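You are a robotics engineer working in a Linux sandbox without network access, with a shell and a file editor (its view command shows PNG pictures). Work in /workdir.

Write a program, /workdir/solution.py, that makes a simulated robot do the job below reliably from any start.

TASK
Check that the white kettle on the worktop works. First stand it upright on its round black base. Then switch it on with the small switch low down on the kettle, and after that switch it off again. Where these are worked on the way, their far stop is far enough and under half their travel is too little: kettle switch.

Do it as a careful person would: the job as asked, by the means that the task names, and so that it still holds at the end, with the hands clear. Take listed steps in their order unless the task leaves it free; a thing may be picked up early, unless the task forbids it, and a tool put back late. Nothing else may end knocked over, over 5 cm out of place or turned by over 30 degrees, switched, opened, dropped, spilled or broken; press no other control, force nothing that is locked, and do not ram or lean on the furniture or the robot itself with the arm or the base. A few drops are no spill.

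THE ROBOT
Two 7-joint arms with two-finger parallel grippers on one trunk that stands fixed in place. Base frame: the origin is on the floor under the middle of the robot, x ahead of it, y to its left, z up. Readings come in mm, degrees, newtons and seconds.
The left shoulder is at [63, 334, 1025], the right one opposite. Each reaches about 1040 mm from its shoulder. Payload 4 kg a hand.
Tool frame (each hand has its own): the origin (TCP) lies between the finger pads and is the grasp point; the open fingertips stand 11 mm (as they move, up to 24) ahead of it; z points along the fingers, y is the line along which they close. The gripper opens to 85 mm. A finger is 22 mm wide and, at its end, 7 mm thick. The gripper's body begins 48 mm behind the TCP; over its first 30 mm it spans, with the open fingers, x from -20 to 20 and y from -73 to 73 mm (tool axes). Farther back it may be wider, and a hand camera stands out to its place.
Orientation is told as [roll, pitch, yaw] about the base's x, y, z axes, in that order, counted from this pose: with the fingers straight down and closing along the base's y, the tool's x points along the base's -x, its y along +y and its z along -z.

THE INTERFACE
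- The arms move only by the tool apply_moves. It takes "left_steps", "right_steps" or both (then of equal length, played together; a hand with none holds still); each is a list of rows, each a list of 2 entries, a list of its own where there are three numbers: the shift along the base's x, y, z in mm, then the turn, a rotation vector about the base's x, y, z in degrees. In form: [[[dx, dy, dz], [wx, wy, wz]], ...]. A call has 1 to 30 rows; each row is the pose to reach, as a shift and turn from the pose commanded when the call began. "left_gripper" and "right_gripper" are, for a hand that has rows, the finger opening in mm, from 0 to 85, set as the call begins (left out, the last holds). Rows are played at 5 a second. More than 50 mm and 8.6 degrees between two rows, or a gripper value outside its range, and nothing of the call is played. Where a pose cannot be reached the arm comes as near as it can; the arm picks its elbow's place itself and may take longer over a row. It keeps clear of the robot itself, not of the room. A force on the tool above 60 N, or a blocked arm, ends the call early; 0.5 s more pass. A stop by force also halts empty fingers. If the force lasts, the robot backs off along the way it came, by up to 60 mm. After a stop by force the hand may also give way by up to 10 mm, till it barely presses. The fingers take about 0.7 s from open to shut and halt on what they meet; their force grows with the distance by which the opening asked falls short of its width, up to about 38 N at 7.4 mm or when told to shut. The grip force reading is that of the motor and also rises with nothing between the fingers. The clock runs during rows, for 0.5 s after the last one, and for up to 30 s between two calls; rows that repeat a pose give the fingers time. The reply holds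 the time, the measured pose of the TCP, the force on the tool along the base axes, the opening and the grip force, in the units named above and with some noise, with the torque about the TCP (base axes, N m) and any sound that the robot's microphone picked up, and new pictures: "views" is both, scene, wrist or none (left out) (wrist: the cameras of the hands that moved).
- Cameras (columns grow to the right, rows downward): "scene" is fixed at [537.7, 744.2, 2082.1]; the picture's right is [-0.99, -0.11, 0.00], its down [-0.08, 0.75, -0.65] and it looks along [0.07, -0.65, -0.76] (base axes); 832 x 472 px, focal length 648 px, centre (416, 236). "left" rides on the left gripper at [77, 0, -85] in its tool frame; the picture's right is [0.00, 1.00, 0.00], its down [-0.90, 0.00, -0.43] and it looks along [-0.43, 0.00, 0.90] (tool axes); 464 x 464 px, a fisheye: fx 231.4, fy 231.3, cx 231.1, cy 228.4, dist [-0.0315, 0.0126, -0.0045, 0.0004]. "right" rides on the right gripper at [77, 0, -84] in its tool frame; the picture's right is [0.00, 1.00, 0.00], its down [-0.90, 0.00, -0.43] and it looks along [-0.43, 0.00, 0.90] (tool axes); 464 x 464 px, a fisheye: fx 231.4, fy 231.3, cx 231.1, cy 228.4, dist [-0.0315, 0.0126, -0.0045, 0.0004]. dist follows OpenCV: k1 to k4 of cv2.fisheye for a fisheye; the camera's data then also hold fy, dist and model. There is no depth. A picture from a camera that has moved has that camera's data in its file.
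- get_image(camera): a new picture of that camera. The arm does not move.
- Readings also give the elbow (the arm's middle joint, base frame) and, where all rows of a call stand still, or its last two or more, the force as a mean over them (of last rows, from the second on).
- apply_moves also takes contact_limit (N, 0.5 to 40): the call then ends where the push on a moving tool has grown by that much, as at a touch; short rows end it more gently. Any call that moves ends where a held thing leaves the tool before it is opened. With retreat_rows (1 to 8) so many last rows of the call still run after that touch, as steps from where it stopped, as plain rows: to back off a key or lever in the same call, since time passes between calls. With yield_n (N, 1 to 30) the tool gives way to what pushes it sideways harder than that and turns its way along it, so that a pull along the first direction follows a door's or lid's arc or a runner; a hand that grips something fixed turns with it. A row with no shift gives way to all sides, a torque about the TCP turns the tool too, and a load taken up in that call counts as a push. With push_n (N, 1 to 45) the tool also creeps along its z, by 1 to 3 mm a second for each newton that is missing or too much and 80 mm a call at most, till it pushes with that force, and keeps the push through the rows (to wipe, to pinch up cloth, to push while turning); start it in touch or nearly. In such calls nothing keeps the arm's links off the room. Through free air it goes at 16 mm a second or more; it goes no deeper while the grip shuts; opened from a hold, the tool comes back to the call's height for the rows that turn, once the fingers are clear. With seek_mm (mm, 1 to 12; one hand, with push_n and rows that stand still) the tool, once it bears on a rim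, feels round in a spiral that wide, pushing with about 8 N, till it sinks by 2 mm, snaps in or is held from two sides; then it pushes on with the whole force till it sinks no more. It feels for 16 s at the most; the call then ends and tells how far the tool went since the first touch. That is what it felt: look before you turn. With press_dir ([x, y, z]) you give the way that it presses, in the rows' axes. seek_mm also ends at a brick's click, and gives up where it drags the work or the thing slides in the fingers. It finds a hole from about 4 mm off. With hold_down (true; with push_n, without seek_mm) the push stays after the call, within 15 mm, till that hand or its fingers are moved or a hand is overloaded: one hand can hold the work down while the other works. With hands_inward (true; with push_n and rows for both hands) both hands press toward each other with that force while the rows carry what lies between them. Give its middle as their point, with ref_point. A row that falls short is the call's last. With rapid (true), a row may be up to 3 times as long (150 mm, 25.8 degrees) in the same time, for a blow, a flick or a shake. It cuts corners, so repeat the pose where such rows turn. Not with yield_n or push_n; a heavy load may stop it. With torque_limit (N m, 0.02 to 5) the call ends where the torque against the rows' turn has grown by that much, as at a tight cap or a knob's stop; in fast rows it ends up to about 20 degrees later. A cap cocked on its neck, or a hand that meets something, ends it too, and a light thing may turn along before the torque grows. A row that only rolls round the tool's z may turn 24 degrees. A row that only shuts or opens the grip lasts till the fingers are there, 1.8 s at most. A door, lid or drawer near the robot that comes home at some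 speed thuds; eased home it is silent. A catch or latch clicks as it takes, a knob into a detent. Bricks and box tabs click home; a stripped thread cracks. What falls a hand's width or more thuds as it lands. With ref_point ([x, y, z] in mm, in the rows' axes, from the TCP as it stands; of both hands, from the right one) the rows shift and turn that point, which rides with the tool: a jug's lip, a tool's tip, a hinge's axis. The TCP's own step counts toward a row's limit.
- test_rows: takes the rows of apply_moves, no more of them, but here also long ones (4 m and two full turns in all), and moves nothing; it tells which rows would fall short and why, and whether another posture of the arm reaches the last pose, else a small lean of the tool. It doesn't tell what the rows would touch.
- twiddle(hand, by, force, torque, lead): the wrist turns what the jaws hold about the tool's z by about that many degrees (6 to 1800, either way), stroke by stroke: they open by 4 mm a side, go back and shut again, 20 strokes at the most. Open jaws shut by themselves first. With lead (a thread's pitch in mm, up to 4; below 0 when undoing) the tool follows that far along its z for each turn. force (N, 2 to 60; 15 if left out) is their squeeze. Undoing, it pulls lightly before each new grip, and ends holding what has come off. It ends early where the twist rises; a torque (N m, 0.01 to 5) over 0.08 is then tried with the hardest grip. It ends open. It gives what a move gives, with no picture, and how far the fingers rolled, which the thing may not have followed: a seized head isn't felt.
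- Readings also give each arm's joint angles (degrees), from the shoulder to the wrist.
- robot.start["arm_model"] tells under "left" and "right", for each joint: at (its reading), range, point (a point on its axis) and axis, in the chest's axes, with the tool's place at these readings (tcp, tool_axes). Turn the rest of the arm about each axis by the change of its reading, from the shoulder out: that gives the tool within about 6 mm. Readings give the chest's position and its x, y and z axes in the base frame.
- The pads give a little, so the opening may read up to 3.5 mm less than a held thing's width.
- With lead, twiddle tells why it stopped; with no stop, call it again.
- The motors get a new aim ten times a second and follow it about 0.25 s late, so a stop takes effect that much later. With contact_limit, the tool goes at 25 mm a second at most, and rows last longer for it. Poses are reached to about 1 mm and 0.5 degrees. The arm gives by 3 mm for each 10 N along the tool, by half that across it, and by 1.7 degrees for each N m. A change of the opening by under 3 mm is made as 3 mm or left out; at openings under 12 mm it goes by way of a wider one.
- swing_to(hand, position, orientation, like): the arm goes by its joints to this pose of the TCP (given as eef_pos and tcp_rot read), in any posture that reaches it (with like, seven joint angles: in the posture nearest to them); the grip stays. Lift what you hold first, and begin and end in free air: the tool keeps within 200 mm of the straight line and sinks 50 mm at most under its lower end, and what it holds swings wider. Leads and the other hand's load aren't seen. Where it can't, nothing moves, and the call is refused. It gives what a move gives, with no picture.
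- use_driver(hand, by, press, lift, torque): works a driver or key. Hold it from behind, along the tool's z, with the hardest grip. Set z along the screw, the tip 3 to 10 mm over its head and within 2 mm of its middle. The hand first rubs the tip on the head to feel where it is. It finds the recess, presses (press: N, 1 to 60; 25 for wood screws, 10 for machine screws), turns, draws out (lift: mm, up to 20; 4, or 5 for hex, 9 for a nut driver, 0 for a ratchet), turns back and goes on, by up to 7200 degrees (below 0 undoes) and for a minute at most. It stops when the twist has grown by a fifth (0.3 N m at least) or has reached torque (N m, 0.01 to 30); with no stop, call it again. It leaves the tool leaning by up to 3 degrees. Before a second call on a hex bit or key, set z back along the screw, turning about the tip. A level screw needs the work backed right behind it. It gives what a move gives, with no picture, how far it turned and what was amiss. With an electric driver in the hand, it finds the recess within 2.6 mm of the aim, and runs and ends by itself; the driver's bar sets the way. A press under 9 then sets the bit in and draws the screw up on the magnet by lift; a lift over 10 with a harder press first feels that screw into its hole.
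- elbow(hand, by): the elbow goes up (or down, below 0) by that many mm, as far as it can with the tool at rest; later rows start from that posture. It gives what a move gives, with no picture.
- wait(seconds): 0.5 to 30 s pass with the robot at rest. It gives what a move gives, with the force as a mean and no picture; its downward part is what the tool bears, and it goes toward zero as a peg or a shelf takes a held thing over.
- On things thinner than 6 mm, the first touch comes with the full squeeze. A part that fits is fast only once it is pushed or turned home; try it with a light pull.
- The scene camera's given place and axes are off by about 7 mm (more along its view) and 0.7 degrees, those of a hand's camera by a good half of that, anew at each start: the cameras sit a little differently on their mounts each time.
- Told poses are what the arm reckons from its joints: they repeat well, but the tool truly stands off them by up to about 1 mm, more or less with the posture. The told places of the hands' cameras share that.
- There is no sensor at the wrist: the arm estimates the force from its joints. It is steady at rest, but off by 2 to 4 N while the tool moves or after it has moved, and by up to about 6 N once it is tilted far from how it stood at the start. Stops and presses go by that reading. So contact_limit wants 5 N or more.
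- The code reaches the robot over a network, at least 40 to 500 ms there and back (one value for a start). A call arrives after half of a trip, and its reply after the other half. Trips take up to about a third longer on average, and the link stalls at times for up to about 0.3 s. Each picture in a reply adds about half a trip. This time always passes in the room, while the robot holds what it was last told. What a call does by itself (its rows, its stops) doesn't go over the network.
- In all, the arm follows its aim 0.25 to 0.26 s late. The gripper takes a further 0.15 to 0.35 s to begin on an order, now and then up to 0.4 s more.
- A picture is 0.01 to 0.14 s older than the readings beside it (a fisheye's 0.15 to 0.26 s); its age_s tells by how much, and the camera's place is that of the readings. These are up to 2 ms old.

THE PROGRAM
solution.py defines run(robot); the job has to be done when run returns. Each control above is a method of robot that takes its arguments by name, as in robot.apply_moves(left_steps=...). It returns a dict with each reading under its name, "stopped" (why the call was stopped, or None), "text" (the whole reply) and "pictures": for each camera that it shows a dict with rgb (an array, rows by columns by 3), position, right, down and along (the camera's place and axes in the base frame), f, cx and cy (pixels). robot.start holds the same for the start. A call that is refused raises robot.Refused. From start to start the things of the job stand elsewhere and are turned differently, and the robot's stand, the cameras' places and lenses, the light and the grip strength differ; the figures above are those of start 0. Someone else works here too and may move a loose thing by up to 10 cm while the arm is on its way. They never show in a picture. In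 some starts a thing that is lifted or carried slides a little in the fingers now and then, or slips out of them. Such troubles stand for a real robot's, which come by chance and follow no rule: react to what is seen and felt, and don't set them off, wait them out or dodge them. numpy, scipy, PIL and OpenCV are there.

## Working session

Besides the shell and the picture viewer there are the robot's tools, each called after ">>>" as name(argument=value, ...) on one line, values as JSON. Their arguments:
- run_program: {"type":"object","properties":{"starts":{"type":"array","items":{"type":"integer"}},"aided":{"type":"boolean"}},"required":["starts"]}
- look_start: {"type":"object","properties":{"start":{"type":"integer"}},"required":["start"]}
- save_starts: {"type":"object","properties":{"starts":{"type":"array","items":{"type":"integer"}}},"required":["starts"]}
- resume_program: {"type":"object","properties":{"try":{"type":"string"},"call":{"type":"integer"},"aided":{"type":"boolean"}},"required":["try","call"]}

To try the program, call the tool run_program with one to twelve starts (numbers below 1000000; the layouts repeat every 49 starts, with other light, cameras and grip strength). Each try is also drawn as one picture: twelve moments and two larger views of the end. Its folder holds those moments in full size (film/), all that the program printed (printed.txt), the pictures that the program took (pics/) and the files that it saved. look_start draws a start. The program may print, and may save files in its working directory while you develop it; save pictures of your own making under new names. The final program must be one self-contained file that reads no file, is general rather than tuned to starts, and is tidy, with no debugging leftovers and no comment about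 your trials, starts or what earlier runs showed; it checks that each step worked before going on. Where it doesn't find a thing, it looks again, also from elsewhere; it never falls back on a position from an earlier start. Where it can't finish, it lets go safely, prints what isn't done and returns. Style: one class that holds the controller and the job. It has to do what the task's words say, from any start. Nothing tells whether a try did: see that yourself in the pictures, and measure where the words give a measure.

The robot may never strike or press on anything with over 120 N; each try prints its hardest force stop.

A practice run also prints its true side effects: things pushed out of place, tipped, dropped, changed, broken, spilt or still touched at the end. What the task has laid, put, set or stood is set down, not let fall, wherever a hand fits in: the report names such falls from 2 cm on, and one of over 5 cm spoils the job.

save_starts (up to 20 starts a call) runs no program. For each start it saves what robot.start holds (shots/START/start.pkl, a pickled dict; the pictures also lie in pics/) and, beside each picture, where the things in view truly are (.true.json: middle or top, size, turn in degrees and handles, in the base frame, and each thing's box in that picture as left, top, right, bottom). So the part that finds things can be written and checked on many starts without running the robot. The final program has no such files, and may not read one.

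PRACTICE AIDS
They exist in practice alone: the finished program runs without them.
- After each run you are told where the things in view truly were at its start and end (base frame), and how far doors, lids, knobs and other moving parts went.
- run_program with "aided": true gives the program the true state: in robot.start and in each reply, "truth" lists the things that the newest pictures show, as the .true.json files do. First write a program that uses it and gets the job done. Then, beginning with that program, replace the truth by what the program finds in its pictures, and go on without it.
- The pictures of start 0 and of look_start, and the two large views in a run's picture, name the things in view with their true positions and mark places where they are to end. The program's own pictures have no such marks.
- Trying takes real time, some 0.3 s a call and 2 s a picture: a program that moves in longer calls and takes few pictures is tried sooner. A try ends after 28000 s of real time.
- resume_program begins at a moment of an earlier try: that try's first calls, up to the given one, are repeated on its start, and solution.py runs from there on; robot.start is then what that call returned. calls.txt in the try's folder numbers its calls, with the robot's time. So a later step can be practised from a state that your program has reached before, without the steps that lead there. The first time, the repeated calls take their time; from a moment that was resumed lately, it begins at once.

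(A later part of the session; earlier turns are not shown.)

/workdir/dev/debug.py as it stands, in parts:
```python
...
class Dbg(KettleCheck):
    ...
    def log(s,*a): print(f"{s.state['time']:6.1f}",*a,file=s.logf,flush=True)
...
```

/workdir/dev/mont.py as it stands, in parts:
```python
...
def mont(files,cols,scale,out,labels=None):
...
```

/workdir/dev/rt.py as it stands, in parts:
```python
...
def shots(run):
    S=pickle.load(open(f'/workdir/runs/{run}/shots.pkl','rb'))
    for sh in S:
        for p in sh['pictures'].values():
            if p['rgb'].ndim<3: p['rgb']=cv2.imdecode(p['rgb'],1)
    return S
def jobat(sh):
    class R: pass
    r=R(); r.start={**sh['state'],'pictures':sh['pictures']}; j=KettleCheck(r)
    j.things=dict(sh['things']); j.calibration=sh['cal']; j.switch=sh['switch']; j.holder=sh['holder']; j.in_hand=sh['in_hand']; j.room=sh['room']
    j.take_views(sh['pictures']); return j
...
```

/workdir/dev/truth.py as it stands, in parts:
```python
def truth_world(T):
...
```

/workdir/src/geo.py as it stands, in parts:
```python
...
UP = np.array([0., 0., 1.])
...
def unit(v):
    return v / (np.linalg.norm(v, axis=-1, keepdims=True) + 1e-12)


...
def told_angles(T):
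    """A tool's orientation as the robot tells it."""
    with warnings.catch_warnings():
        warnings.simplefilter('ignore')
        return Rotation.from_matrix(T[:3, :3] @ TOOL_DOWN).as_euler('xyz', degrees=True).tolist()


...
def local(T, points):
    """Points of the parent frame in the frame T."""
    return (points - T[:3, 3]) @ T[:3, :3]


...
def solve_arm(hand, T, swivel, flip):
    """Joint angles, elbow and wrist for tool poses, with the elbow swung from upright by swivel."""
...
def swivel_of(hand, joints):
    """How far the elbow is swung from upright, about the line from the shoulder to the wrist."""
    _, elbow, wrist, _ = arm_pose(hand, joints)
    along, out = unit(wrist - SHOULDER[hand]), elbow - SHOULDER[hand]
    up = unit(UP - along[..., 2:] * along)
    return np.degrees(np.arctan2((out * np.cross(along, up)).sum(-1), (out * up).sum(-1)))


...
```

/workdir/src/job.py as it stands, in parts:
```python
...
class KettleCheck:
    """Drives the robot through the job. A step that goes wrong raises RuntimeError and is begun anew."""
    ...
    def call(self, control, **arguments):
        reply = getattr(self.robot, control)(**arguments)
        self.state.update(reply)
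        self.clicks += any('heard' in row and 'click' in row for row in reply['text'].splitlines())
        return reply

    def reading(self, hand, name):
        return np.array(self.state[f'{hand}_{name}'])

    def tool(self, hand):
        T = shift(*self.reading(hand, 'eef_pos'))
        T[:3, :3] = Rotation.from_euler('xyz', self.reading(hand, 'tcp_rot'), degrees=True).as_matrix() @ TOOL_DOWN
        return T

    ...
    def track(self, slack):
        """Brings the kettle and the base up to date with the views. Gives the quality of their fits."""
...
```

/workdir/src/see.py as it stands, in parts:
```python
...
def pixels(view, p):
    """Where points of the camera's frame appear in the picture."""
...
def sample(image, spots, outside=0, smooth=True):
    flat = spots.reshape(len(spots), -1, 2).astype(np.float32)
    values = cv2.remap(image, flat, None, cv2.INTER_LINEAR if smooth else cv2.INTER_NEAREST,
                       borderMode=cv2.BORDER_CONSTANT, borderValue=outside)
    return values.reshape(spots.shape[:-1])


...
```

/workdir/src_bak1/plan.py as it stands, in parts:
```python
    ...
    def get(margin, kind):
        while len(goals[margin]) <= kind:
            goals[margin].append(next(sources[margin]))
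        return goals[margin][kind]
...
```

```bash
cd /workdir && cat dev/rt.py; cat > dev/t9.py <<'E'
exec(open('/workdir/dev/rt.py').read())
ims=[];lab=[]
for a in sys.argv[1:]:
    run,i=a.split(':'); S=shots(run); j=jobat(S[int(i)]); j.track({'scene':5,'left':5,'right':5})
    for v in j.views:
        P=j.things['base'][:3,3]+[0,0,50]; c=v['pose'][:3,3]; z=unit(P-c); x=unit(np.cross(z,UP)); y=np.cross(z,x)
        g=np.linspace(-170,170,300); pts=P+g[None,:,None]*x+g[:,None,None]*y
        u=pixels(v,local(v['pose'],pts)).astype(np.float32); im=cv2.remap(np.ascontiguousarray(v['lens']['rgb'][...,::-1]),u,None,cv2.INTER_CUBIC)
        ims.append((255*(im/255.)**.55).astype(np.uint8)); lab.append(f"{a[9:]} {v['camera']}")
mont(ims,6,1,'/workdir/out/a.png',lab)
E
for r in 024_start18 024_start76 024_start84 024_start93 020_start15; do echo $r; grep -E "LOOK|PLAN|SETB" runs/$r/log.txt | cut -c1-60 | sed -n 1,14p | awk '{printf "%s %s %s %s %s| ", $2,$3,$4,$5,$6}'; echo; done
```

```text
exec(open('/workdir/dev/vt.py').read())
for f in ('src/plan.py','src/job.py'): exec(compile(open('/workdir/'+f).read(),f,'exec'))
np.set_printoptions(suppress=True,precision=2,linewidth=200)
def shots(run):
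    S=pickle.load(open(f'/workdir/runs/{run}/shots.pkl','rb'))
    for sh in S:
        for p in sh['pictures'].values():
            if p['rgb'].ndim<3: p['rgb']=cv2.imdecode(p['rgb'],1)
    return S
def jobat(sh):
    class R: pass
    r=R(); r.start={**sh['state'],'pictures':sh['pictures']}; j=KettleCheck(r)
    j.things=dict(sh['things']); j.calibration=sh['cal']; j.switch=sh['switch']; j.holder=sh['holder']; j.in_hand=sh['in_hand']; j.room=sh['room']
    j.take_views(sh['pictures']); return j
def dip(T): return -np.degrees(np.arcsin(T[2,2]))
024_start18
LOOK0 k q0.86 [644.5 50.5| LOOK1 k q0.89 [645.1 53.1| PLAN left carry to -168| LOOK2 k q0.87 [644.3 51.9| LOOK3 k q0.85 [643.6 51.5| LOOK4 k q0.80 [643.4 52.9| LOOK5 k q0.81 [723.3 14.3| LOOK6 k q0.81 [808.3 102.5| LOOK7 k q0.84 [880. 198.9| SETBACK RuntimeError: a thing has| LOOK8 k q0.87 [882. 198.5| PLAN left turn -40 lean| LOOK9 k q0.88 [880.7 197.5| LOOK10 k q0.89 [880.3 197.2| 
024_start76
LOOK0 k q0.81 [ 560.7| LOOK1 k q0.92 [ 564.| PLAN left turn 90 lean| LOOK2 k q0.92 [ 563.8| LOOK3 k q0.82 [ 562.9| LOOK4 k q0.94 [ 563.7| PLAN left carry to -168| LOOK5 k q0.94 [ 564.6| LOOK6 k q0.89 [ 563.4| LOOK7 k q0.80 [ 562.3| LOOK8 k q0.83 [685.7 -98.2| LOOK9 k q0.82 [774.1 -12.2| SETBACK RuntimeError: the left elbow| LOOK10 k q0.87 [817.9 41.9| 
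024_start84
LOOK0 k q0.82 [ 552.5| LOOK1 k q0.87 [ 556.4| PLAN right turn 160 lean| LOOK2 k q0.85 [ 556.1| LOOK3 k q0.83 [ 555.2| LOOK4 k q0.86 [ 555.6| PLAN left carry to 180| LOOK5 k q0.87 [ 556.| LOOK6 k q0.88 [ 555.2| LOOK7 k q0.86 [ 550.8| LOOK8 k q0.83 [682.4 -79.7| LOOK9 k q0.81 [785. -14.2| SETBACK RuntimeError: the left elbow| LOOK10 k q0.90 [786.8 12.2| 
024_start93
LOOK0 k q0.89 [568.6 -4.6| LOOK1 k q0.90 [567.7 -3.7| PLAN right turn 170 lean| LOOK2 k q0.91 [567.3 -4.4| LOOK3 k q0.89 [566.6 -3.9| LOOK4 k q0.90 [561.3 -25.5| PLAN left turn 20 lean| LOOK5 k q0.92 [561.6 -25.9| LOOK6 k q0.91 [561.2 -26.| LOOK7 k q0.92 [562. -27.2| PLAN left carry to -169| LOOK8 k q0.93 [562.3 -27.3| LOOK9 k q0.89 [561.3 -28.| LOOK10 k q0.80 [557.5 -27.7| 
020_start15
LOOK0 k q0.90 [601.8 4.5| LOOK1 k q0.93 [600.9 6.1| PLAN left turn 20 lean| LOOK2 k q0.90 [601. 5.6| LOOK3 k q0.90 [600.1 5.9| LOOK4 k q0.89 [601.5 4.5| PLAN left carry to -179| LOOK5 k q0.89 [601.4 4.9| LOOK6 k q0.87 [600.6 4.2| LOOK7 k q0.81 [599.7 3.8| LOOK8 k q0.83 [726.6 23.8| LOOK9 k q0.85 [818.5 106.| LOOK10 k q0.86 [904.8 188.2| SETBACK RuntimeError: the kettle does| 
```

```bash
cd /workdir && python3 dev/t9.py 024_start18:1 024_start76:1 024_start84:1 024_start93:1 020_start15:1 024_start60:1
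```

```text
Traceback (most recent call last):
  File "/workdir/dev/t9.py", line 4, in <module>
    run,i=a.split(':'); S=shots(run); j=jobat(S[int(i)]); j.track({'scene':5,'left':5,'right':5})
                          ~~~~~^^^^^
  File "<string>", line 5, in shots
FileNotFoundError: [Errno 2] No such file or directory: '/workdir/runs/020_start15/shots.pkl'
```

View /workdir/out/a.png

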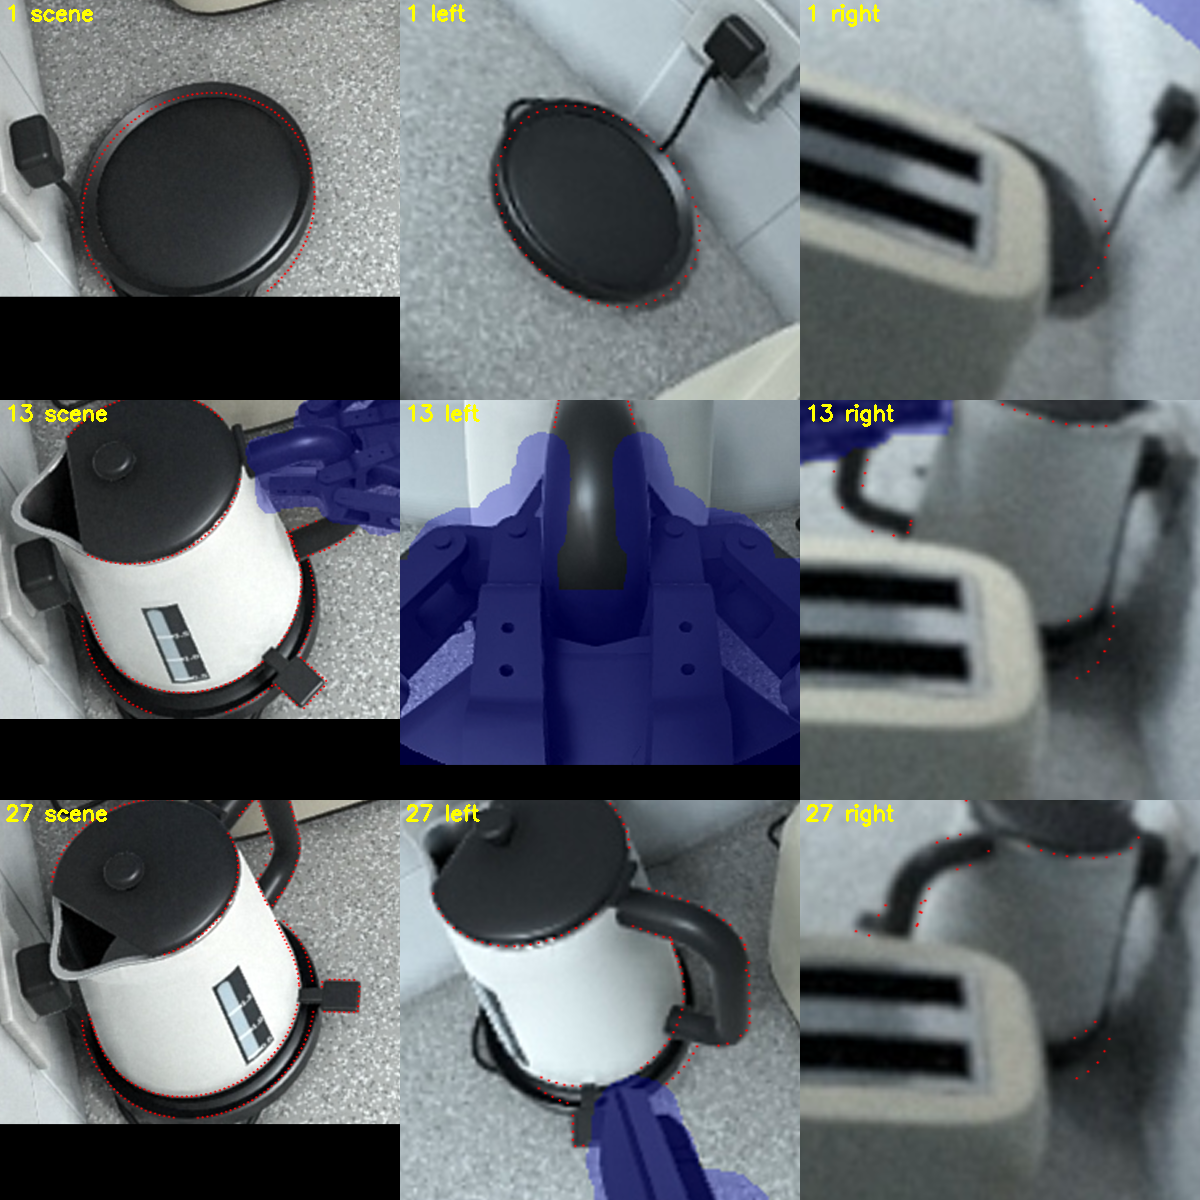

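```bash
cd /workdir && python3 dev/t9.py 024_start18:1 024_start76:1 024_start84:1 024_start93:1 024_start68:1 024_start60:1
```

```text
(no output)
```

View /workdir/out/a.png

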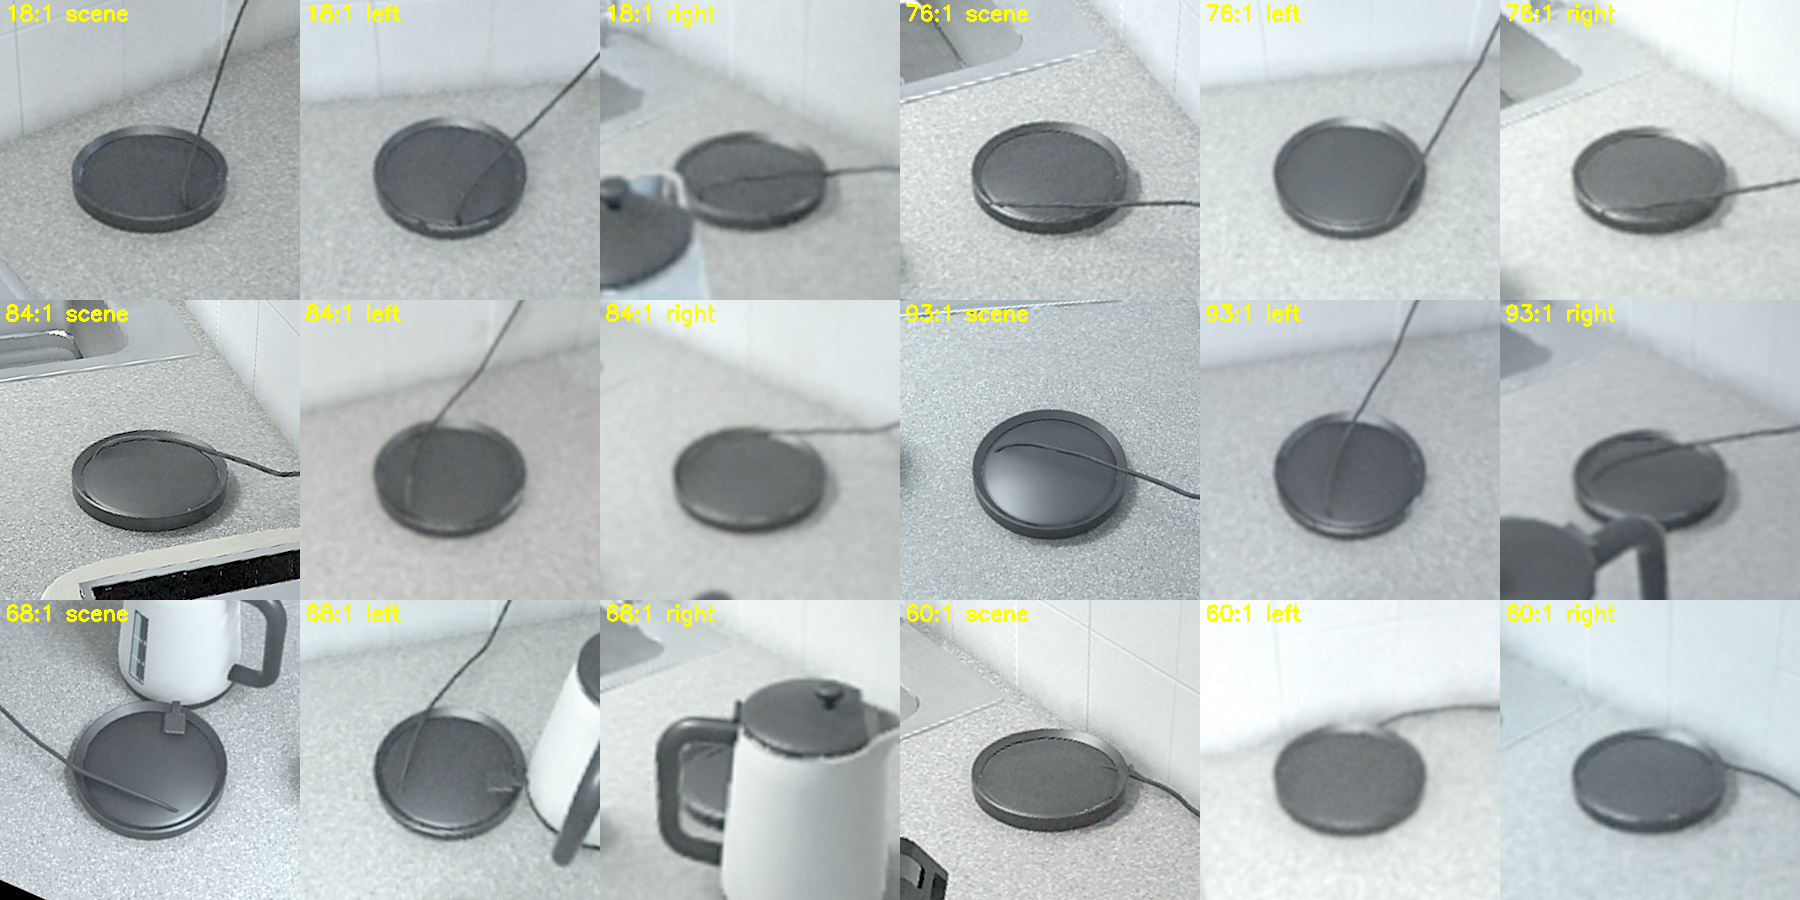

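```bash
cd /workdir && cat > dev/bm.py <<'E'
exec(open('/workdir/dev/rt.py').read())
for run in sys.argv[1:]:
    S=shots(run); b0=None; print(run)
    for i,sh in enumerate(S):
        W=truth_world(sh['truth'])
        if 'base' not in W or 'kettle' not in W: continue
        b=W['base'][:2,3]; k=W['kettle'][:3,3]
        if b0 is None: b0=b; print('  base',b,'yaw',sh['truth'].get('kettle base',{}).get('yaw'),'wall',[ (n,np.round(x.get('centre',0))) for n,x in sh['truth'].items() if 'plug' in n or 'socket' in n])
        if np.linalg.norm(k[:2]-b)<200: print(f"  {i} t{sh['state']['time']:.0f} {'H' if sh['holder'] else '-'} k-b {(k[:2]-b).round()} z{k[2]-910:.0f} tilt{sh['truth']['kettle'].get('tilt')} db {(b-b0).round()} y{sh['truth'].get('kettle base',{}).get('yaw')}",end=';')
    print()
E
python3 dev/bm.py 024_start18 024_start76 024_start84 024_start93 | sed 's/\. / /g; s/\.\]/]/g; s/  */ /g' | cut -c1-1100
```

```text
024_start18
 base [936 244] yaw 21.0 wall []
 6 t71 H k-b [-129 -143] z37 tilt0 db [0 0] y21.0; 7 t87 H k-b [-91 -59] z37 tilt2 db [35 15] y11.0; 8 t117 - k-b [-115 -72] z8 tilt14 db [39 16] y10.0; 9 t128 - k-b [-115 -72] z8 tilt14 db [39 16] y10.0; 10 t137 - k-b [-115 -72] z8 tilt14 db [39 16] y10.0; 11 t161 - k-b [-142 -61] z8 tilt11 db [67 19] y11.0; 12 t176 - k-b [-142 -61] z8 tilt11 db [67 19] y11.0; 13 t191 - k-b [-142 -61] z8 tilt11 db [67 19] y11.0; 14 t202 - k-b [-142 -61] z8 tilt11 db [67 19] y11.0; 15 t210 H k-b [-126 -57] z29 tilt3 db [67 19] y12.0; 16 t242 - k-b [-153 -79] z0 tilt0 db [67 19] y12.0; 17 t247 - k-b [-153 -79] z0 tilt0 db [67 19] y12.0; 18 t260 - k-b [-153 -79] z0 tilt0 db [67 19] y12.0; 19 t272 - k-b [-153 -79] z0 tilt0 db [67 19] y12.0; 20 t280 H k-b [-152 -80] z36 tilt1 db [67 19] y12.0; 21 t291 H k-b [-68 21] z39 tilt0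 db [67 19] y12.0; 22 t303 H k-b [-32 -45] z36 tilt0 db [67 19] y12.0; 23 t309 H k-b [-1 1] z38 tilt0 db [67 19] y12.0; 24 t328 - k-b [3 6] z22 tilt4 db [67 19] y12.0; 25 t337 - k-b [3 6] z22 tilt4 db [67 19] y12.0; 26 t351 - k-b [3 6] z22 tilt4 db [67 19] y12.0; 27 t365 - k-b [3 5] 
024_start76
 base [898 173] yaw 16.0 wall []
 10 t142 - k-b [ -95 -141] z8 tilt10 db [0 0] y16.0; 11 t154 - k-b [ -95 -141] z8 tilt10 db [0 0] y16.0; 12 t163 - k-b [ -95 -141] z8 tilt10 db [0 0] y16.0; 13 t182 - k-b [ -83 -155] z6 tilt9 db [0 0] y16.0; 14 t207 - k-b [ -83 -155] z6 tilt9 db [0 0] y16.0; 15 t218 - k-b [ -83 -155] z6 tilt9 db [0 0] y16.0; 16 t226 H k-b [ -73 -143] z33 tilt1 db [0 0] y16.0; 17 t231 H k-b [-40 -98] z33 tilt7 db [0 0] y16.0; 18 t234 H k-b [-28 -86] z32 tilt6 db [0 0] y16.0; 25 t322 H k-b [-78 59] z38 tilt1 db [45 12] y14.0; 26 t332 H k-b [-0 -1] z37 tilt0 db [45 12] y14.0; 27 t349 - k-b [0 5] z18 tilt3 db [45 12] y14.0; 28 t356 - k-b [0 5] z18 tilt3 db [45 12] y14.0; 29 t363 - k-b [0 5] z18 tilt3 db [45 12] y14.0; 30 t384 - k-b [-5 2] z19 tilt3 db [45 12] y14.0; 31 t392 - k-b [-5 2] z19 tilt3 db [45 12] y14.0; 32 t406 - k-b [-5 2] z19 tilt3 db [45 12] y14.0; 33 t417 - k-b [-5 2] z19 tilt3 db [45 12] y14.0; 34 t428 - k-b [-5 3] z19 tilt3 db [45 12] y14.0; 35 t442 - k-b [-5 3] z19 tilt3 db [45 12] y14.0;
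024_start84
 base [918 132] yaw -24.0 wall []
 9 t117 H k-b [-134 -146] z37 tilt0 db [0 0] y-24.0; 10 t154 - k-b [-133 -119] z0 tilt0 db [0 0] y-24.0; 11 t165 - k-b [-133 -119] z0 tilt0 db [0 0] y-24.0; 12 t177 - k-b [-133 -119] z0 tilt0 db [0 0] y-24.0; 13 t185 H k-b [-133 -120] z34 tilt1 db [0 0] y-24.0; 14 t194 H k-b [-33 -65] z39 tilt0 db [0 0] y-24.0; 15 t200 H k-b [-1 -0] z37 tilt1 db [0 0] y-24.0; 16 t202 H k-b [8 1] z33 tilt1 db [0 0] y-24.0; 17 t204 H k-b [9 5] z33 tilt1 db [0 0] y-24.0; 18 t206 H k-b [9 3] z34 tilt0 db [0 0] y-24.0; 19 t223 - k-b [ 6 -1] z19 tilt4 db [0 0] y-24.0; 20 t232 - k-b [ 6 -1] z19 tilt4 db [0 0] y-24.0; 21 t246 - k-b [ 6 -1] z19 tilt4 db [0 0] y-24.0; 22 t258 - k-b [ 5 -1] z19 tilt4 db [0 0] y-24.0; 23 t270 - k-b [5 0] z19 tilt3 db [0 0] y-24.0; 24 t284 - k-b [5 0] z19 tilt3 db [0 0] y-24.0;
024_start93
 base [847 238] yaw -4.0 wall []
 12 t150 H k-b [ -93 -118] z34 tilt3 db [0 0] y-4.0; 13 t158 H k-b [-28 -38] z33 tilt5 db [ 9 12] y-11.0; 14 t184 - k-b [-29 -46] z23 tilt0 db [ 9 12] y-11.0; 15 t195 - k-b [-29 -46] z23 tilt0 db [ 9 12] y-11.0; 16 t204 - k-b [-29 -46] z23 tilt0 db [ 9 12] y-11.0; 17 t212 H k-b [-29 -46] z26 tilt3 db [ 9 12] y-11.0; 18 t216 H k-b [4 0] z32 tilt1 db [ 9 12] y-11.0; 19 t218 H k-b [24 24] z27 tilt0 db [ 9 12] y-11.0; 20 t219 H k-b [42 42] z26 tilt0 db [ 9 12] y-11.0; 21 t221 H k-b [54 57] z26 tilt1 db [ 9 12] y-11.0; 22 t222 H k-b [68 71] z25 tilt1 db [ 9 12] y-11.0; 23 t248 - k-b [78 74] z22 tilt4 db [ 9 12] y-11.0; 24 t257 - k-b [78 74] z22 tilt4 db [ 9 12] y-11.0; 25 t267 - k-b [78 74] z22 tilt4 db [ 9 12] y-11.0; 26 t274 H k-b [73 70] z27 tilt3 db [ 9 12] y-11.0; 27 t276 H k-b [88 66] z32 tilt9 db [ 9 12] y-11.0; 28 t303 - k-b [78 70] z23 tilt4 db [ 9 12] y-11.0; 29 t312 - k-b [78 70] z23 tilt4 db [ 9 12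] y-11.0; 30 t322 - k-b [78 70] z23 tilt4 db [ 9 12] y-11.0; 31 t329 H k-b [72 67] z27 tilt4 db [ 9 12] y-11.0; 32 t333 H k-b [92 88] z31 tilt5 db [ 9 12] y-11.0; 33 t334 H k-b [102 
```

```bash
cd /workdir && grep -n "" runs/024_start60/calls.txt | sed -n '58,74p' | cut -c1-120; cat > dev/exp13.py <<'E'

def run(robot):
    j=KettleCheck(robot); h='left'; f=open('res.txt','w')
    def rep(tag,o):
        q=j.reading(h,'joint angles')
        print(f"{o['time']:.1f}",tag,j.reading(h,'eef_pos'),j.reading(h,'wrist_force'),j.reading(h,'moment'),'s%.1f'%swivel_of(h,q),'ez',j.reading(h,'elbow')[2],[l for l in o['text'].split('\n') if not l.startswith(('left_','right_','time','chest'))],file=f,flush=True)
    for by in (-10,-30,-60,-120,30,60,-60): rep(f'elbow {by}',j.call('elbow',hand=h,by=by))
    rep('wait',j.call('wait',seconds=3))
    for by in (-30,-60): rep(f'elbow {by}',j.call('elbow',hand=h,by=by))
    rep('up',j.call('apply_moves',left_steps=[[[0,0,15],[0,0,0]],[[0,0,30],[0,0,0]]]))
    for by in (-30,-60): rep(f'elbow {by}',j.call('elbow',hand=h,by=by))
    for ds in (15,15,-15):
        T=j.tool(h); q=j.reading(h,'joint angles'); like=solve_arm(h,T,swivel_of(h,q)+ds,np.sign(q[5]))[0]
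        try: rep(f'swing {ds}',j.call('swing_to',hand=h,position=T[:3,3].tolist(),orientation=told_angles(T),like=like.tolist()))
        except robot.Refused as e: print(e,file=f)
    print(j.reading('right','eef_pos'),j.reading('right','elbow'),j.reading(h,'elbow'),file=f)
    rep('right away',j.call('apply_moves',right_steps=[[[-15*k,-25*k,0],[0,0,0]] for k in range(1,7)]))
    for by in (-30,-60): rep(f'elbow {by}',j.call('elbow',hand=h,by=by))
E
cat src/geo.py src/see.py src/plan.py src/job.py dev/exp13.py > solution.py
```

```text
58:58 110.6 s apply_moves
59:59 110.8 s get_image
60:60 111.0 s get_image
61:61 111.2 s get_image
62:62 114.2 s elbow
63:63 115.3 s apply_moves
64:64 117.4 s elbow
65:65 121.3 s apply_moves
66:66 124.3 s apply_moves
67:67 136.0 s apply_moves
68:68 141.6 s swing_to
69:69 144.3 s swing_to
70:70 146.1 s apply_moves
71:71 147.3 s swing_to
72:72 147.4 s get_image
73:73 147.7 s get_image
74:74 147.9 s get_image
```

>>> resume_program(try="024_start60", call=63, aided=true)

```text
start 60: the program ran to its end; ended at 150 s after 19 calls; force stops 0; side effects: kettle is still touched; picture: runs/029_start60/film.png
truly, at the start (base frame, mm): kettle middle [518.0, -211.0, 1008.0], turned 68.0 degrees; kettle base top [962.0, 124.0, 927.0], turned -162.0 degrees; kettle switch middle [617.0, -225.0, 932.0], turned to -0.0 degrees (shut 0.0, open 14.0); kettle lid middle [507.0, -237.0, 1109.0], turned to -0.0 degrees (shut 0.0, open 82.0); mug middle [573.0, 106.0, 957.0], turned 158.0 degrees; toaster cancel button middle [651.0, -358.0, 948.0], slid to -0.0 (shut 0.0, open 2.0); toaster lever middle [756.0, -391.0, 1036.0], slid to -0.0 (shut 0.0, open 76.0)
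truly, at the end (base frame, mm): kettle middle [726.0, -109.0, 1024.0], turned 136.0 degrees; kettle base top [962.0, 124.0, 927.0], turned -162.0 degrees; kettle switch middle [769.0, -13.0, 956.0], turned to 0.0 degrees (shut 0.0, open 14.0); kettle lid middle [755.0, -143.0, 1118.0], turned to -0.0 degrees (shut 0.0, open 82.0); mug middle [573.0, 106.0, 957.0], turned 158.0 degrees; toaster cancel button middle [651.0, -358.0, 948.0], slid to -0.0 (shut 0.0, open 2.0); toaster lever middle [756.0, -391.0, 1036.0], slid to -0.0 (shut 0.0, open 76.0); top pantry unit drawer middle [676.0, -196.0, 777.0], slid to 0.0 (shut 0.0, open 475.0); toaster middle [787.0, -393.0, 1005.0], turned -92.0 degrees; kettle base plug middle [1040.0, -162.0, 1080.0], turned -92.0 degrees; toaster browning dial middle [646.0, -417.0, 948.0], turned to 100.0 degrees (shut 0.0, open 250.0); kettle base cord middle [1030.0, -33.0, 946.0]; kettle base middle [962.0, 124.0, 922.0], turned -72.0 degrees
truly, parts that move: kettle switch turns from 0 (shut) to 14 (open) degrees: -0 at the start, -0 to -0 on the way, 0 at the end; kettle lid turns from 0 (shut) to 82 (open) degrees: -0 at the start, -0 to -0 on the way, -0 at the end; toaster cancel button slides from 0 (shut) to 2 (open) mm: -0 at the start, -0 to -0 on the way, -0 at the end; toaster lever slides from 0 (shut) to 76 (open) mm: -0 at the start, -0 to -0 on the way, -0 at the end; top pantry unit drawer slides from 0 (shut) to 475 (open) mm: 0 at the start, 0 to 0 on the way, 0 at the end; tap spout turns from 0 (shut) to 60 (open) degrees: 0 at the start, 0 to 0 on the way, 0 at the end; tap lever turns from 0 (shut) to 40 (open) degrees: -0 at the start, -0 to -0 on the way, -0 at the end; toaster browning dial turns from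 0 (shut) to 250 (open) degrees: 100 at the start, 100 to 100 on the way, 100 at the end
```

```bash
cd /workdir && cat runs/029*/res.txt | sed 's/  */ /g' | cut -c1-200
```

```text
116.5 elbow -10 [ 696.5 -74.8 1101.5] [ 2. 1.1 -15.8] [ 0.67 0.5 -0.48] s34.4 ez 1305.1 []
118.3 elbow -30 [ 696.6 -74.8 1101.4] [ 1.9 1.2 -15.9] [ 0.66 0.5 -0.47] s34.4 ez 1305.1 []
120.4 elbow -60 [ 696.7 -74.8 1101.8] [ 1.7 0.7 -15. ] [ 0.77 0.59 -0.4 ] s34.7 ez 1304.1 []
122.9 elbow -120 [ 696.7 -74.9 1101.8] [ 1.6 1. -15.2] [ 0.77 0.58 -0.39] s34.7 ez 1304.1 []
124.5 elbow 30 [ 696.5 -75.7 1102. ] [ 1.6 0.3 -15.2] [ 0.76 0.6 -0.31] s34.6 ez 1303.9 []
127.3 elbow 60 [ 696.5 -75.8 1102. ] [ 1.5 0.3 -15.2] [ 0.75 0.6 -0.32] s34.6 ez 1303.9 []
129.4 elbow -60 [ 696.5 -75.6 1102.9] [ 3.6 -0.5 -15.3] [ 0.66 0.48 -0.45] s53.1 ez 1243.9 []
133.1 wait [ 696.5 -75.5 1102.5] [ 2. 1. -14.7] [ 0.77 0.6 -0.44] s53.1 ez 1243.9 []
134.8 elbow -30 [ 696.6 -75.3 1102.6] [ 4.7 0.2 -16.4] [ 0.53 0.38 -0.51] s59.3 ez 1219.0 []
136.6 elbow -60 [ 692.8 -78.8 1077.2] [ 2.7 -1. -14.1] [ 0.74 0.56 -0.27] s71.1 ez 1168.1 []
138.5 up [ 689.5 -79.5 1086.1] [ 1.7 -0.8 -16.1] [ 0.49 0.35 -0.15] s70.5 ez 1187.0 ["left joints allow a turn about the tool's z of: [340.0, -350.0]", 'stops so far: 1', 'stopped in row 2 (left hand)
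139.9 elbow -30 [ 689.8 -78.9 1086. ] [ 2.3 0.8 -15.6] [ 0.4 0.3 -0.46] s77.5 ez 1154.9 ['stops so far: 1']
141.3 elbow -60 [ 690.8 -77.8 1086. ] [ 1.5 0.4 -15.4] [ 0.39 0.34 -0.38] s88.9 ez 1102.1 ['stops so far: 1']
142.4 swing 15 [ 690.9 -78.4 1086.6] [ 3. 0.4 -14.6] [ 0.43 0.5 -0.55] s82.2 ez 1134.0 ['stops so far: 1']
143.8 swing 15 [ 690.7 -78. 1087.5] [ 2.1 1.3 -15.7] [ 0.38 0.34 -0.56] s90.0 ez 1099.9 ['stops so far: 1']
145.5 swing -15 [ 690.8 -78.6 1088.1] [ 2.3 -0.2 -13.7] [ 0.6 0.63 -0.37] s68.4 ez 1199.9 ['stops so far: 1']
[ 470.1 -290.4 1289.8] [ 46.9 -332.9 1445.2] [ 206.1 -24. 1199.9]
147.3 right away [ 691.5 -78.1 1088.8] [ 2.4 -1.4 -15. ] [ 0.52 0.45 -0.12] s68.4 ez 1200.0 ["right joints allow a turn about the tool's z of: [250.0, -90.0]", 'stops so far: 1']
148.5 elbow -30 [ 690.7 -78.5 1088.5] [ 2. -0.1 -13.9] [ 0.53 0.55 -0.32] s75.0 ez 1171.2 ['stops so far: 1']
149.8 elbow -60 [ 691. -78.1 1088.5] [ 3.2 -1. -14.1] [ 0.45 0.49 -0.35] s86.1 ez 1118.8 ['stops so far: 1']
```

```bash
cd /workdir && cat > dev/exp13.py <<'E'

def run(robot):
    j=KettleCheck(robot); h='left'; f=open('res.txt','w')
    def rep(tag,o):
        q=j.reading(h,'joint angles')
        print(f"{o['time']:.1f}",tag,j.reading(h,'eef_pos'),'s%.1f'%swivel_of(h,q),(o['stopped'] or '')[:40],file=f,flush=True)
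    def swing(s):
        T=j.tool(h); q=j.reading(h,'joint angles'); like=solve_arm(h,T,s,np.sign(q[5]))[0]
        try: rep(f'swing {s}',j.call('swing_to',hand=h,position=T[:3,3].tolist(),orientation=told_angles(T),like=like.tolist()))
        except robot.Refused as e: print(e,file=f)
    def mv(k): rep('move',j.call('apply_moves',left_steps=[[[8*k,6*k,0],[0,0,0]],[[16*k,12*k,0],[0,0,0]]]))
    swing(50); mv(-1); swing(57); mv(1); swing(45); mv(-1); swing(35); mv(-1); swing(25); mv(1); swing(40)
    for k in (1,-1,1,-1):
        mv(k); rep(f'elbow {-k*30}',j.call('elbow',hand=h,by=-30*k))
    for k in (1,-1,1,-1):
        mv(k); rep('wait',j.call('wait',seconds=6)); rep(f'elbow {-k*30}',j.call('elbow',hand=h,by=-30*k))
E
cat src/geo.py src/see.py src/plan.py src/job.py dev/exp13.py > solution.py
```

```text
(no output)
```

>>> resume_program(try="024_start60", call=63, aided=true)

```text
start 60: the program ran to its end; ended at 186 s after 31 calls; force stops 0; side effects: kettle is still touched; picture: runs/030_start60/film.png
truly, at the start (base frame, mm): kettle middle [518.0, -211.0, 1008.0], turned 68.0 degrees; kettle base top [962.0, 124.0, 927.0], turned -162.0 degrees; kettle switch middle [617.0, -225.0, 932.0], turned to -0.0 degrees (shut 0.0, open 14.0); kettle lid middle [507.0, -237.0, 1109.0], turned to -0.0 degrees (shut 0.0, open 82.0); mug middle [573.0, 106.0, 957.0], turned 158.0 degrees; toaster cancel button middle [651.0, -358.0, 948.0], slid to -0.0 (shut 0.0, open 2.0); toaster lever middle [756.0, -391.0, 1036.0], slid to -0.0 (shut 0.0, open 76.0)
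truly, at the end (base frame, mm): kettle middle [722.0, -124.0, 1045.0], turned 138.0 degrees; kettle base top [962.0, 124.0, 927.0], turned -162.0 degrees; kettle switch middle [767.0, -33.0, 971.0], turned to 0.0 degrees (shut 0.0, open 14.0); kettle lid middle [745.0, -147.0, 1145.0], turned to -0.0 degrees (shut 0.0, open 82.0); mug middle [573.0, 106.0, 957.0], turned 158.0 degrees; toaster cancel button middle [651.0, -358.0, 948.0], slid to -0.0 (shut 0.0, open 2.0); toaster lever middle [756.0, -391.0, 1036.0], slid to -0.0 (shut 0.0, open 76.0); toaster middle [787.0, -393.0, 1005.0], turned -92.0 degrees; top pantry unit drawer middle [676.0, -196.0, 777.0], slid to 0.0 (shut 0.0, open 475.0); kettle base plug middle [1040.0, -162.0, 1080.0], turned -92.0 degrees; toaster browning dial middle [646.0, -417.0, 948.0], turned to 100.0 degrees (shut 0.0, open 250.0); kettle base cord middle [1030.0, -33.0, 946.0]; kettle base middle [962.0, 124.0, 922.0], turned -72.0 degrees
truly, parts that move: kettle switch turns from 0 (shut) to 14 (open) degrees: -0 at the start, -0 to -0 on the way, 0 at the end; kettle lid turns from 0 (shut) to 82 (open) degrees: -0 at the start, -0 to -0 on the way, -0 at the end; toaster cancel button slides from 0 (shut) to 2 (open) mm: -0 at the start, -0 to -0 on the way, -0 at the end; toaster lever slides from 0 (shut) to 76 (open) mm: -0 at the start, -0 to -0 on the way, -0 at the end; top pantry unit drawer slides from 0 (shut) to 475 (open) mm: 0 at the start, 0 to 0 on the way, 0 at the end; toaster browning dial turns from 0 (shut) to 250 (open) degrees: 100 at the start, 100 to 100 on the way, 100 at the end
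```

```bash
cd /workdir && cat runs/030*/res.txt | sed 's/  */ /g' | cut -c1-200 | paste -sd'|'
```

```text
117.0 swing 50 [ 697. -75.3 1101.7] s43.7 |118.4 move [ 681. -87. 1102.1] s43.4 |120.2 swing 57 [ 681.2 -87.1 1102.8] s58.2 |121.6 move [ 697.3 -75.1 1102.1] s58.6 |123.2 swing 45 [ 698.4 -74.3 1101. ] s42.0 |124.3 move [ 681.8 -87. 1102.5] s41.3 |125.7 swing 35 [ 682.6 -86.2 1102.6] s32.9 |127.0 move [ 665.4 -99.6 1103.6] s32.3 |129.2 swing 25 [ 665.2 -99.8 1103.6] s21.6 |130.2 move [ 681.5 -87.7 1103.5] s21.8 |133.1 swing 40 [ 681.5 -87.4 1103.2] s40.3 |134.5 move [ 697.3 -74.9 1103.2] s40.7 |136.0 elbow -30 [ 697.2 -76.1 1104.9] s50.7 |137.4 move [ 681.5 -87.6 1103.7] s50.2 |138.8 elbow 30 [ 681.5 -87.6 1103.7] s50.2 |139.9 move [ 697.5 -76.4 1103.9] s50.1 |141.3 elbow -30 [ 698.1 -75.2 1103.5] s51.4 |142.9 move [ 682. -87.3 1103.5] s55.9 |144.2 elbow 30 [ 682. -87.3 1103.8] s55.9 |145.8 move [ 697.7 -75.5 1103.2] s49.3 |152.4 wait [ 697.7 -75.5 1103.7] s49.3 |154.1 elbow -30 [ 697.8 -75. 1103.6] s56.4 |156.7 move [ 681.7 -87.3 1103.6] s56.2 |163.4 wait [ 681.7 -87.3 1103.5] s56.2 |164.8 elbow 30 [ 682. -87.3 1102.6] s55.2 |167.4 move [ 698. -75.5 1103.8] s49.6 |174.0 wait [ 697.9 -75.6 1104. ] s49.6 |175.7 elbow -30 [ 697.9 -75.6 1104.2] s56.6 |178.3 move [ 681.8 -87.3 1104.1] s56.4 |185.0 wait [ 681.9 -87.4 1103.7] s56.4 |186.4 elbow 30 [ 681.9 -87.5 1103.6] s54.3 
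```

```bash
cd /workdir && ls runs/*/shots.pkl | sed 's/runs.//; s/.shots.pkl//' | tr '\n' ' '; cat > dev/cord.py <<'E'
exec(open('/workdir/dev/rt.py').read())
for run in sys.argv[1:]:
    S=shots(run); B=None; g=np.arange(-150,151,2.); zs=np.arange(0,130,2.); tot=0; n=0
    for i in (1,2,3):
        j=jobat(S[i]); j.track({'scene':5,'left':5,'right':5})
        if B is None: B=j.things['base'][:3,3]*[1,1,0]+[0,0,910]
        P=np.stack(np.meshgrid(g,g,zs,indexing='ij'),-1)+B
        for v in j.views:
            if v['camera']=='scene' and i>1: continue
            lg=np.log(v['gray']+8); rid=np.clip(cv2.morphologyEx(lg,cv2.MORPH_BLACKHAT,np.ones((5,5)))/.3,0,1.5)
            u=pixels(v,local(v['pose'],P)); w=2.5 if v['camera']=='scene' else 1
            tot=tot+w*np.log(0.15+sample(rid,u)); n+=w
    R=np.hypot(*np.meshgrid(g,g,indexing='ij')); out=[]
    s=np.where(((R>120)&(R<140))[...,None],tot,-99); a,b,c=np.unravel_index(s.argmax(),s.shape); d=unit(np.array([g[a],g[b]]))
    A=g[:,None]*d[0]+g[None]*d[1]
    for t in range(-50,141,20):
        s=np.where((abs(A-t)<2)[...,None]&(zs>24),tot,-99); a,b,c=np.unravel_index(s.argmax(),s.shape)
        out.append(f"({g[a]:.0f},{g[b]:.0f}) z{zs[c]:.0f}" if np.exp(s.max()/n)>.33 else '-')
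    print(run[9:],' '.join(out))
E
echo; python3 dev/cord.py 024_start18 024_start76 024_start84 024_start93 024_start68 024_start70 022_start37
```

```text
004_start9 005_start9 007_start36 008_start36 010_start14 010_start19 010_start2 010_start21 010_start25 010_start27 010_start30 010_start37 010_start41 010_start43 010_start5 010_start7 011_start42 012_start9 013_start8 019_start8 019_start9 020_start6 022_start1 022_start18 022_start2 022_start30 022_start37 022_start39 022_start43 022_start5 024_start18 024_start30 024_start60 024_start68 024_start70 024_start76 024_start84 024_start93 
18 (-100,18) z26 (-112,-4) z38 (-98,-24) z26 (-56,-28) z96 (-42,-46) z98 (-130,-98) z66 (4,-74) z56 (20,-90) z54 (34,-106) z58 (46,-120) z60
76 (-12,50) z42 (-26,26) z64 (-98,-12) z26 (-94,-32) z26 (-72,-46) z32 (-104,-76) z48 (-106,-98) z66 (-82,-112) z58 (-132,-144) z110 (28,-128) z54
84 (-86,-44) z26 (10,74) z26 (-106,-148) z108 (14,4) z94 (52,24) z34 (58,-4) z46 (74,-16) z44 (86,-32) z48 (100,-46) z46 (112,-66) z52
93 (-42,24) z32 (-26,16) z40 (-22,-24) z88 (40,58) z26 (30,-6) z48 (50,-10) z42 (68,-24) z48 (86,-32) z48 (102,-46) z58 (118,-54) z58
68 (86,-24) z94 (-34,82) z28 (-50,74) z34 (-14,0) z92 (10,-58) z72 (-46,-24) z96 (-68,-28) z104 (-88,-34) z114 (-80,-78) z36 (-96,-86) z42
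70 (-130,-148) z74 (-108,-150) z78 (10,42) z36 (24,30) z42 (40,16) z46 (60,6) z44 (76,-8) z46 (90,-20) z44 (104,-38) z48 (118,-56) z50
37 (-34,78) z28 (-20,54) z42 (0,52) z26 (16,16) z92 (42,42) z42 (46,-26) z128 (78,20) z30 (96,8) z32 (114,-4) z28 (128,-22) z34
```

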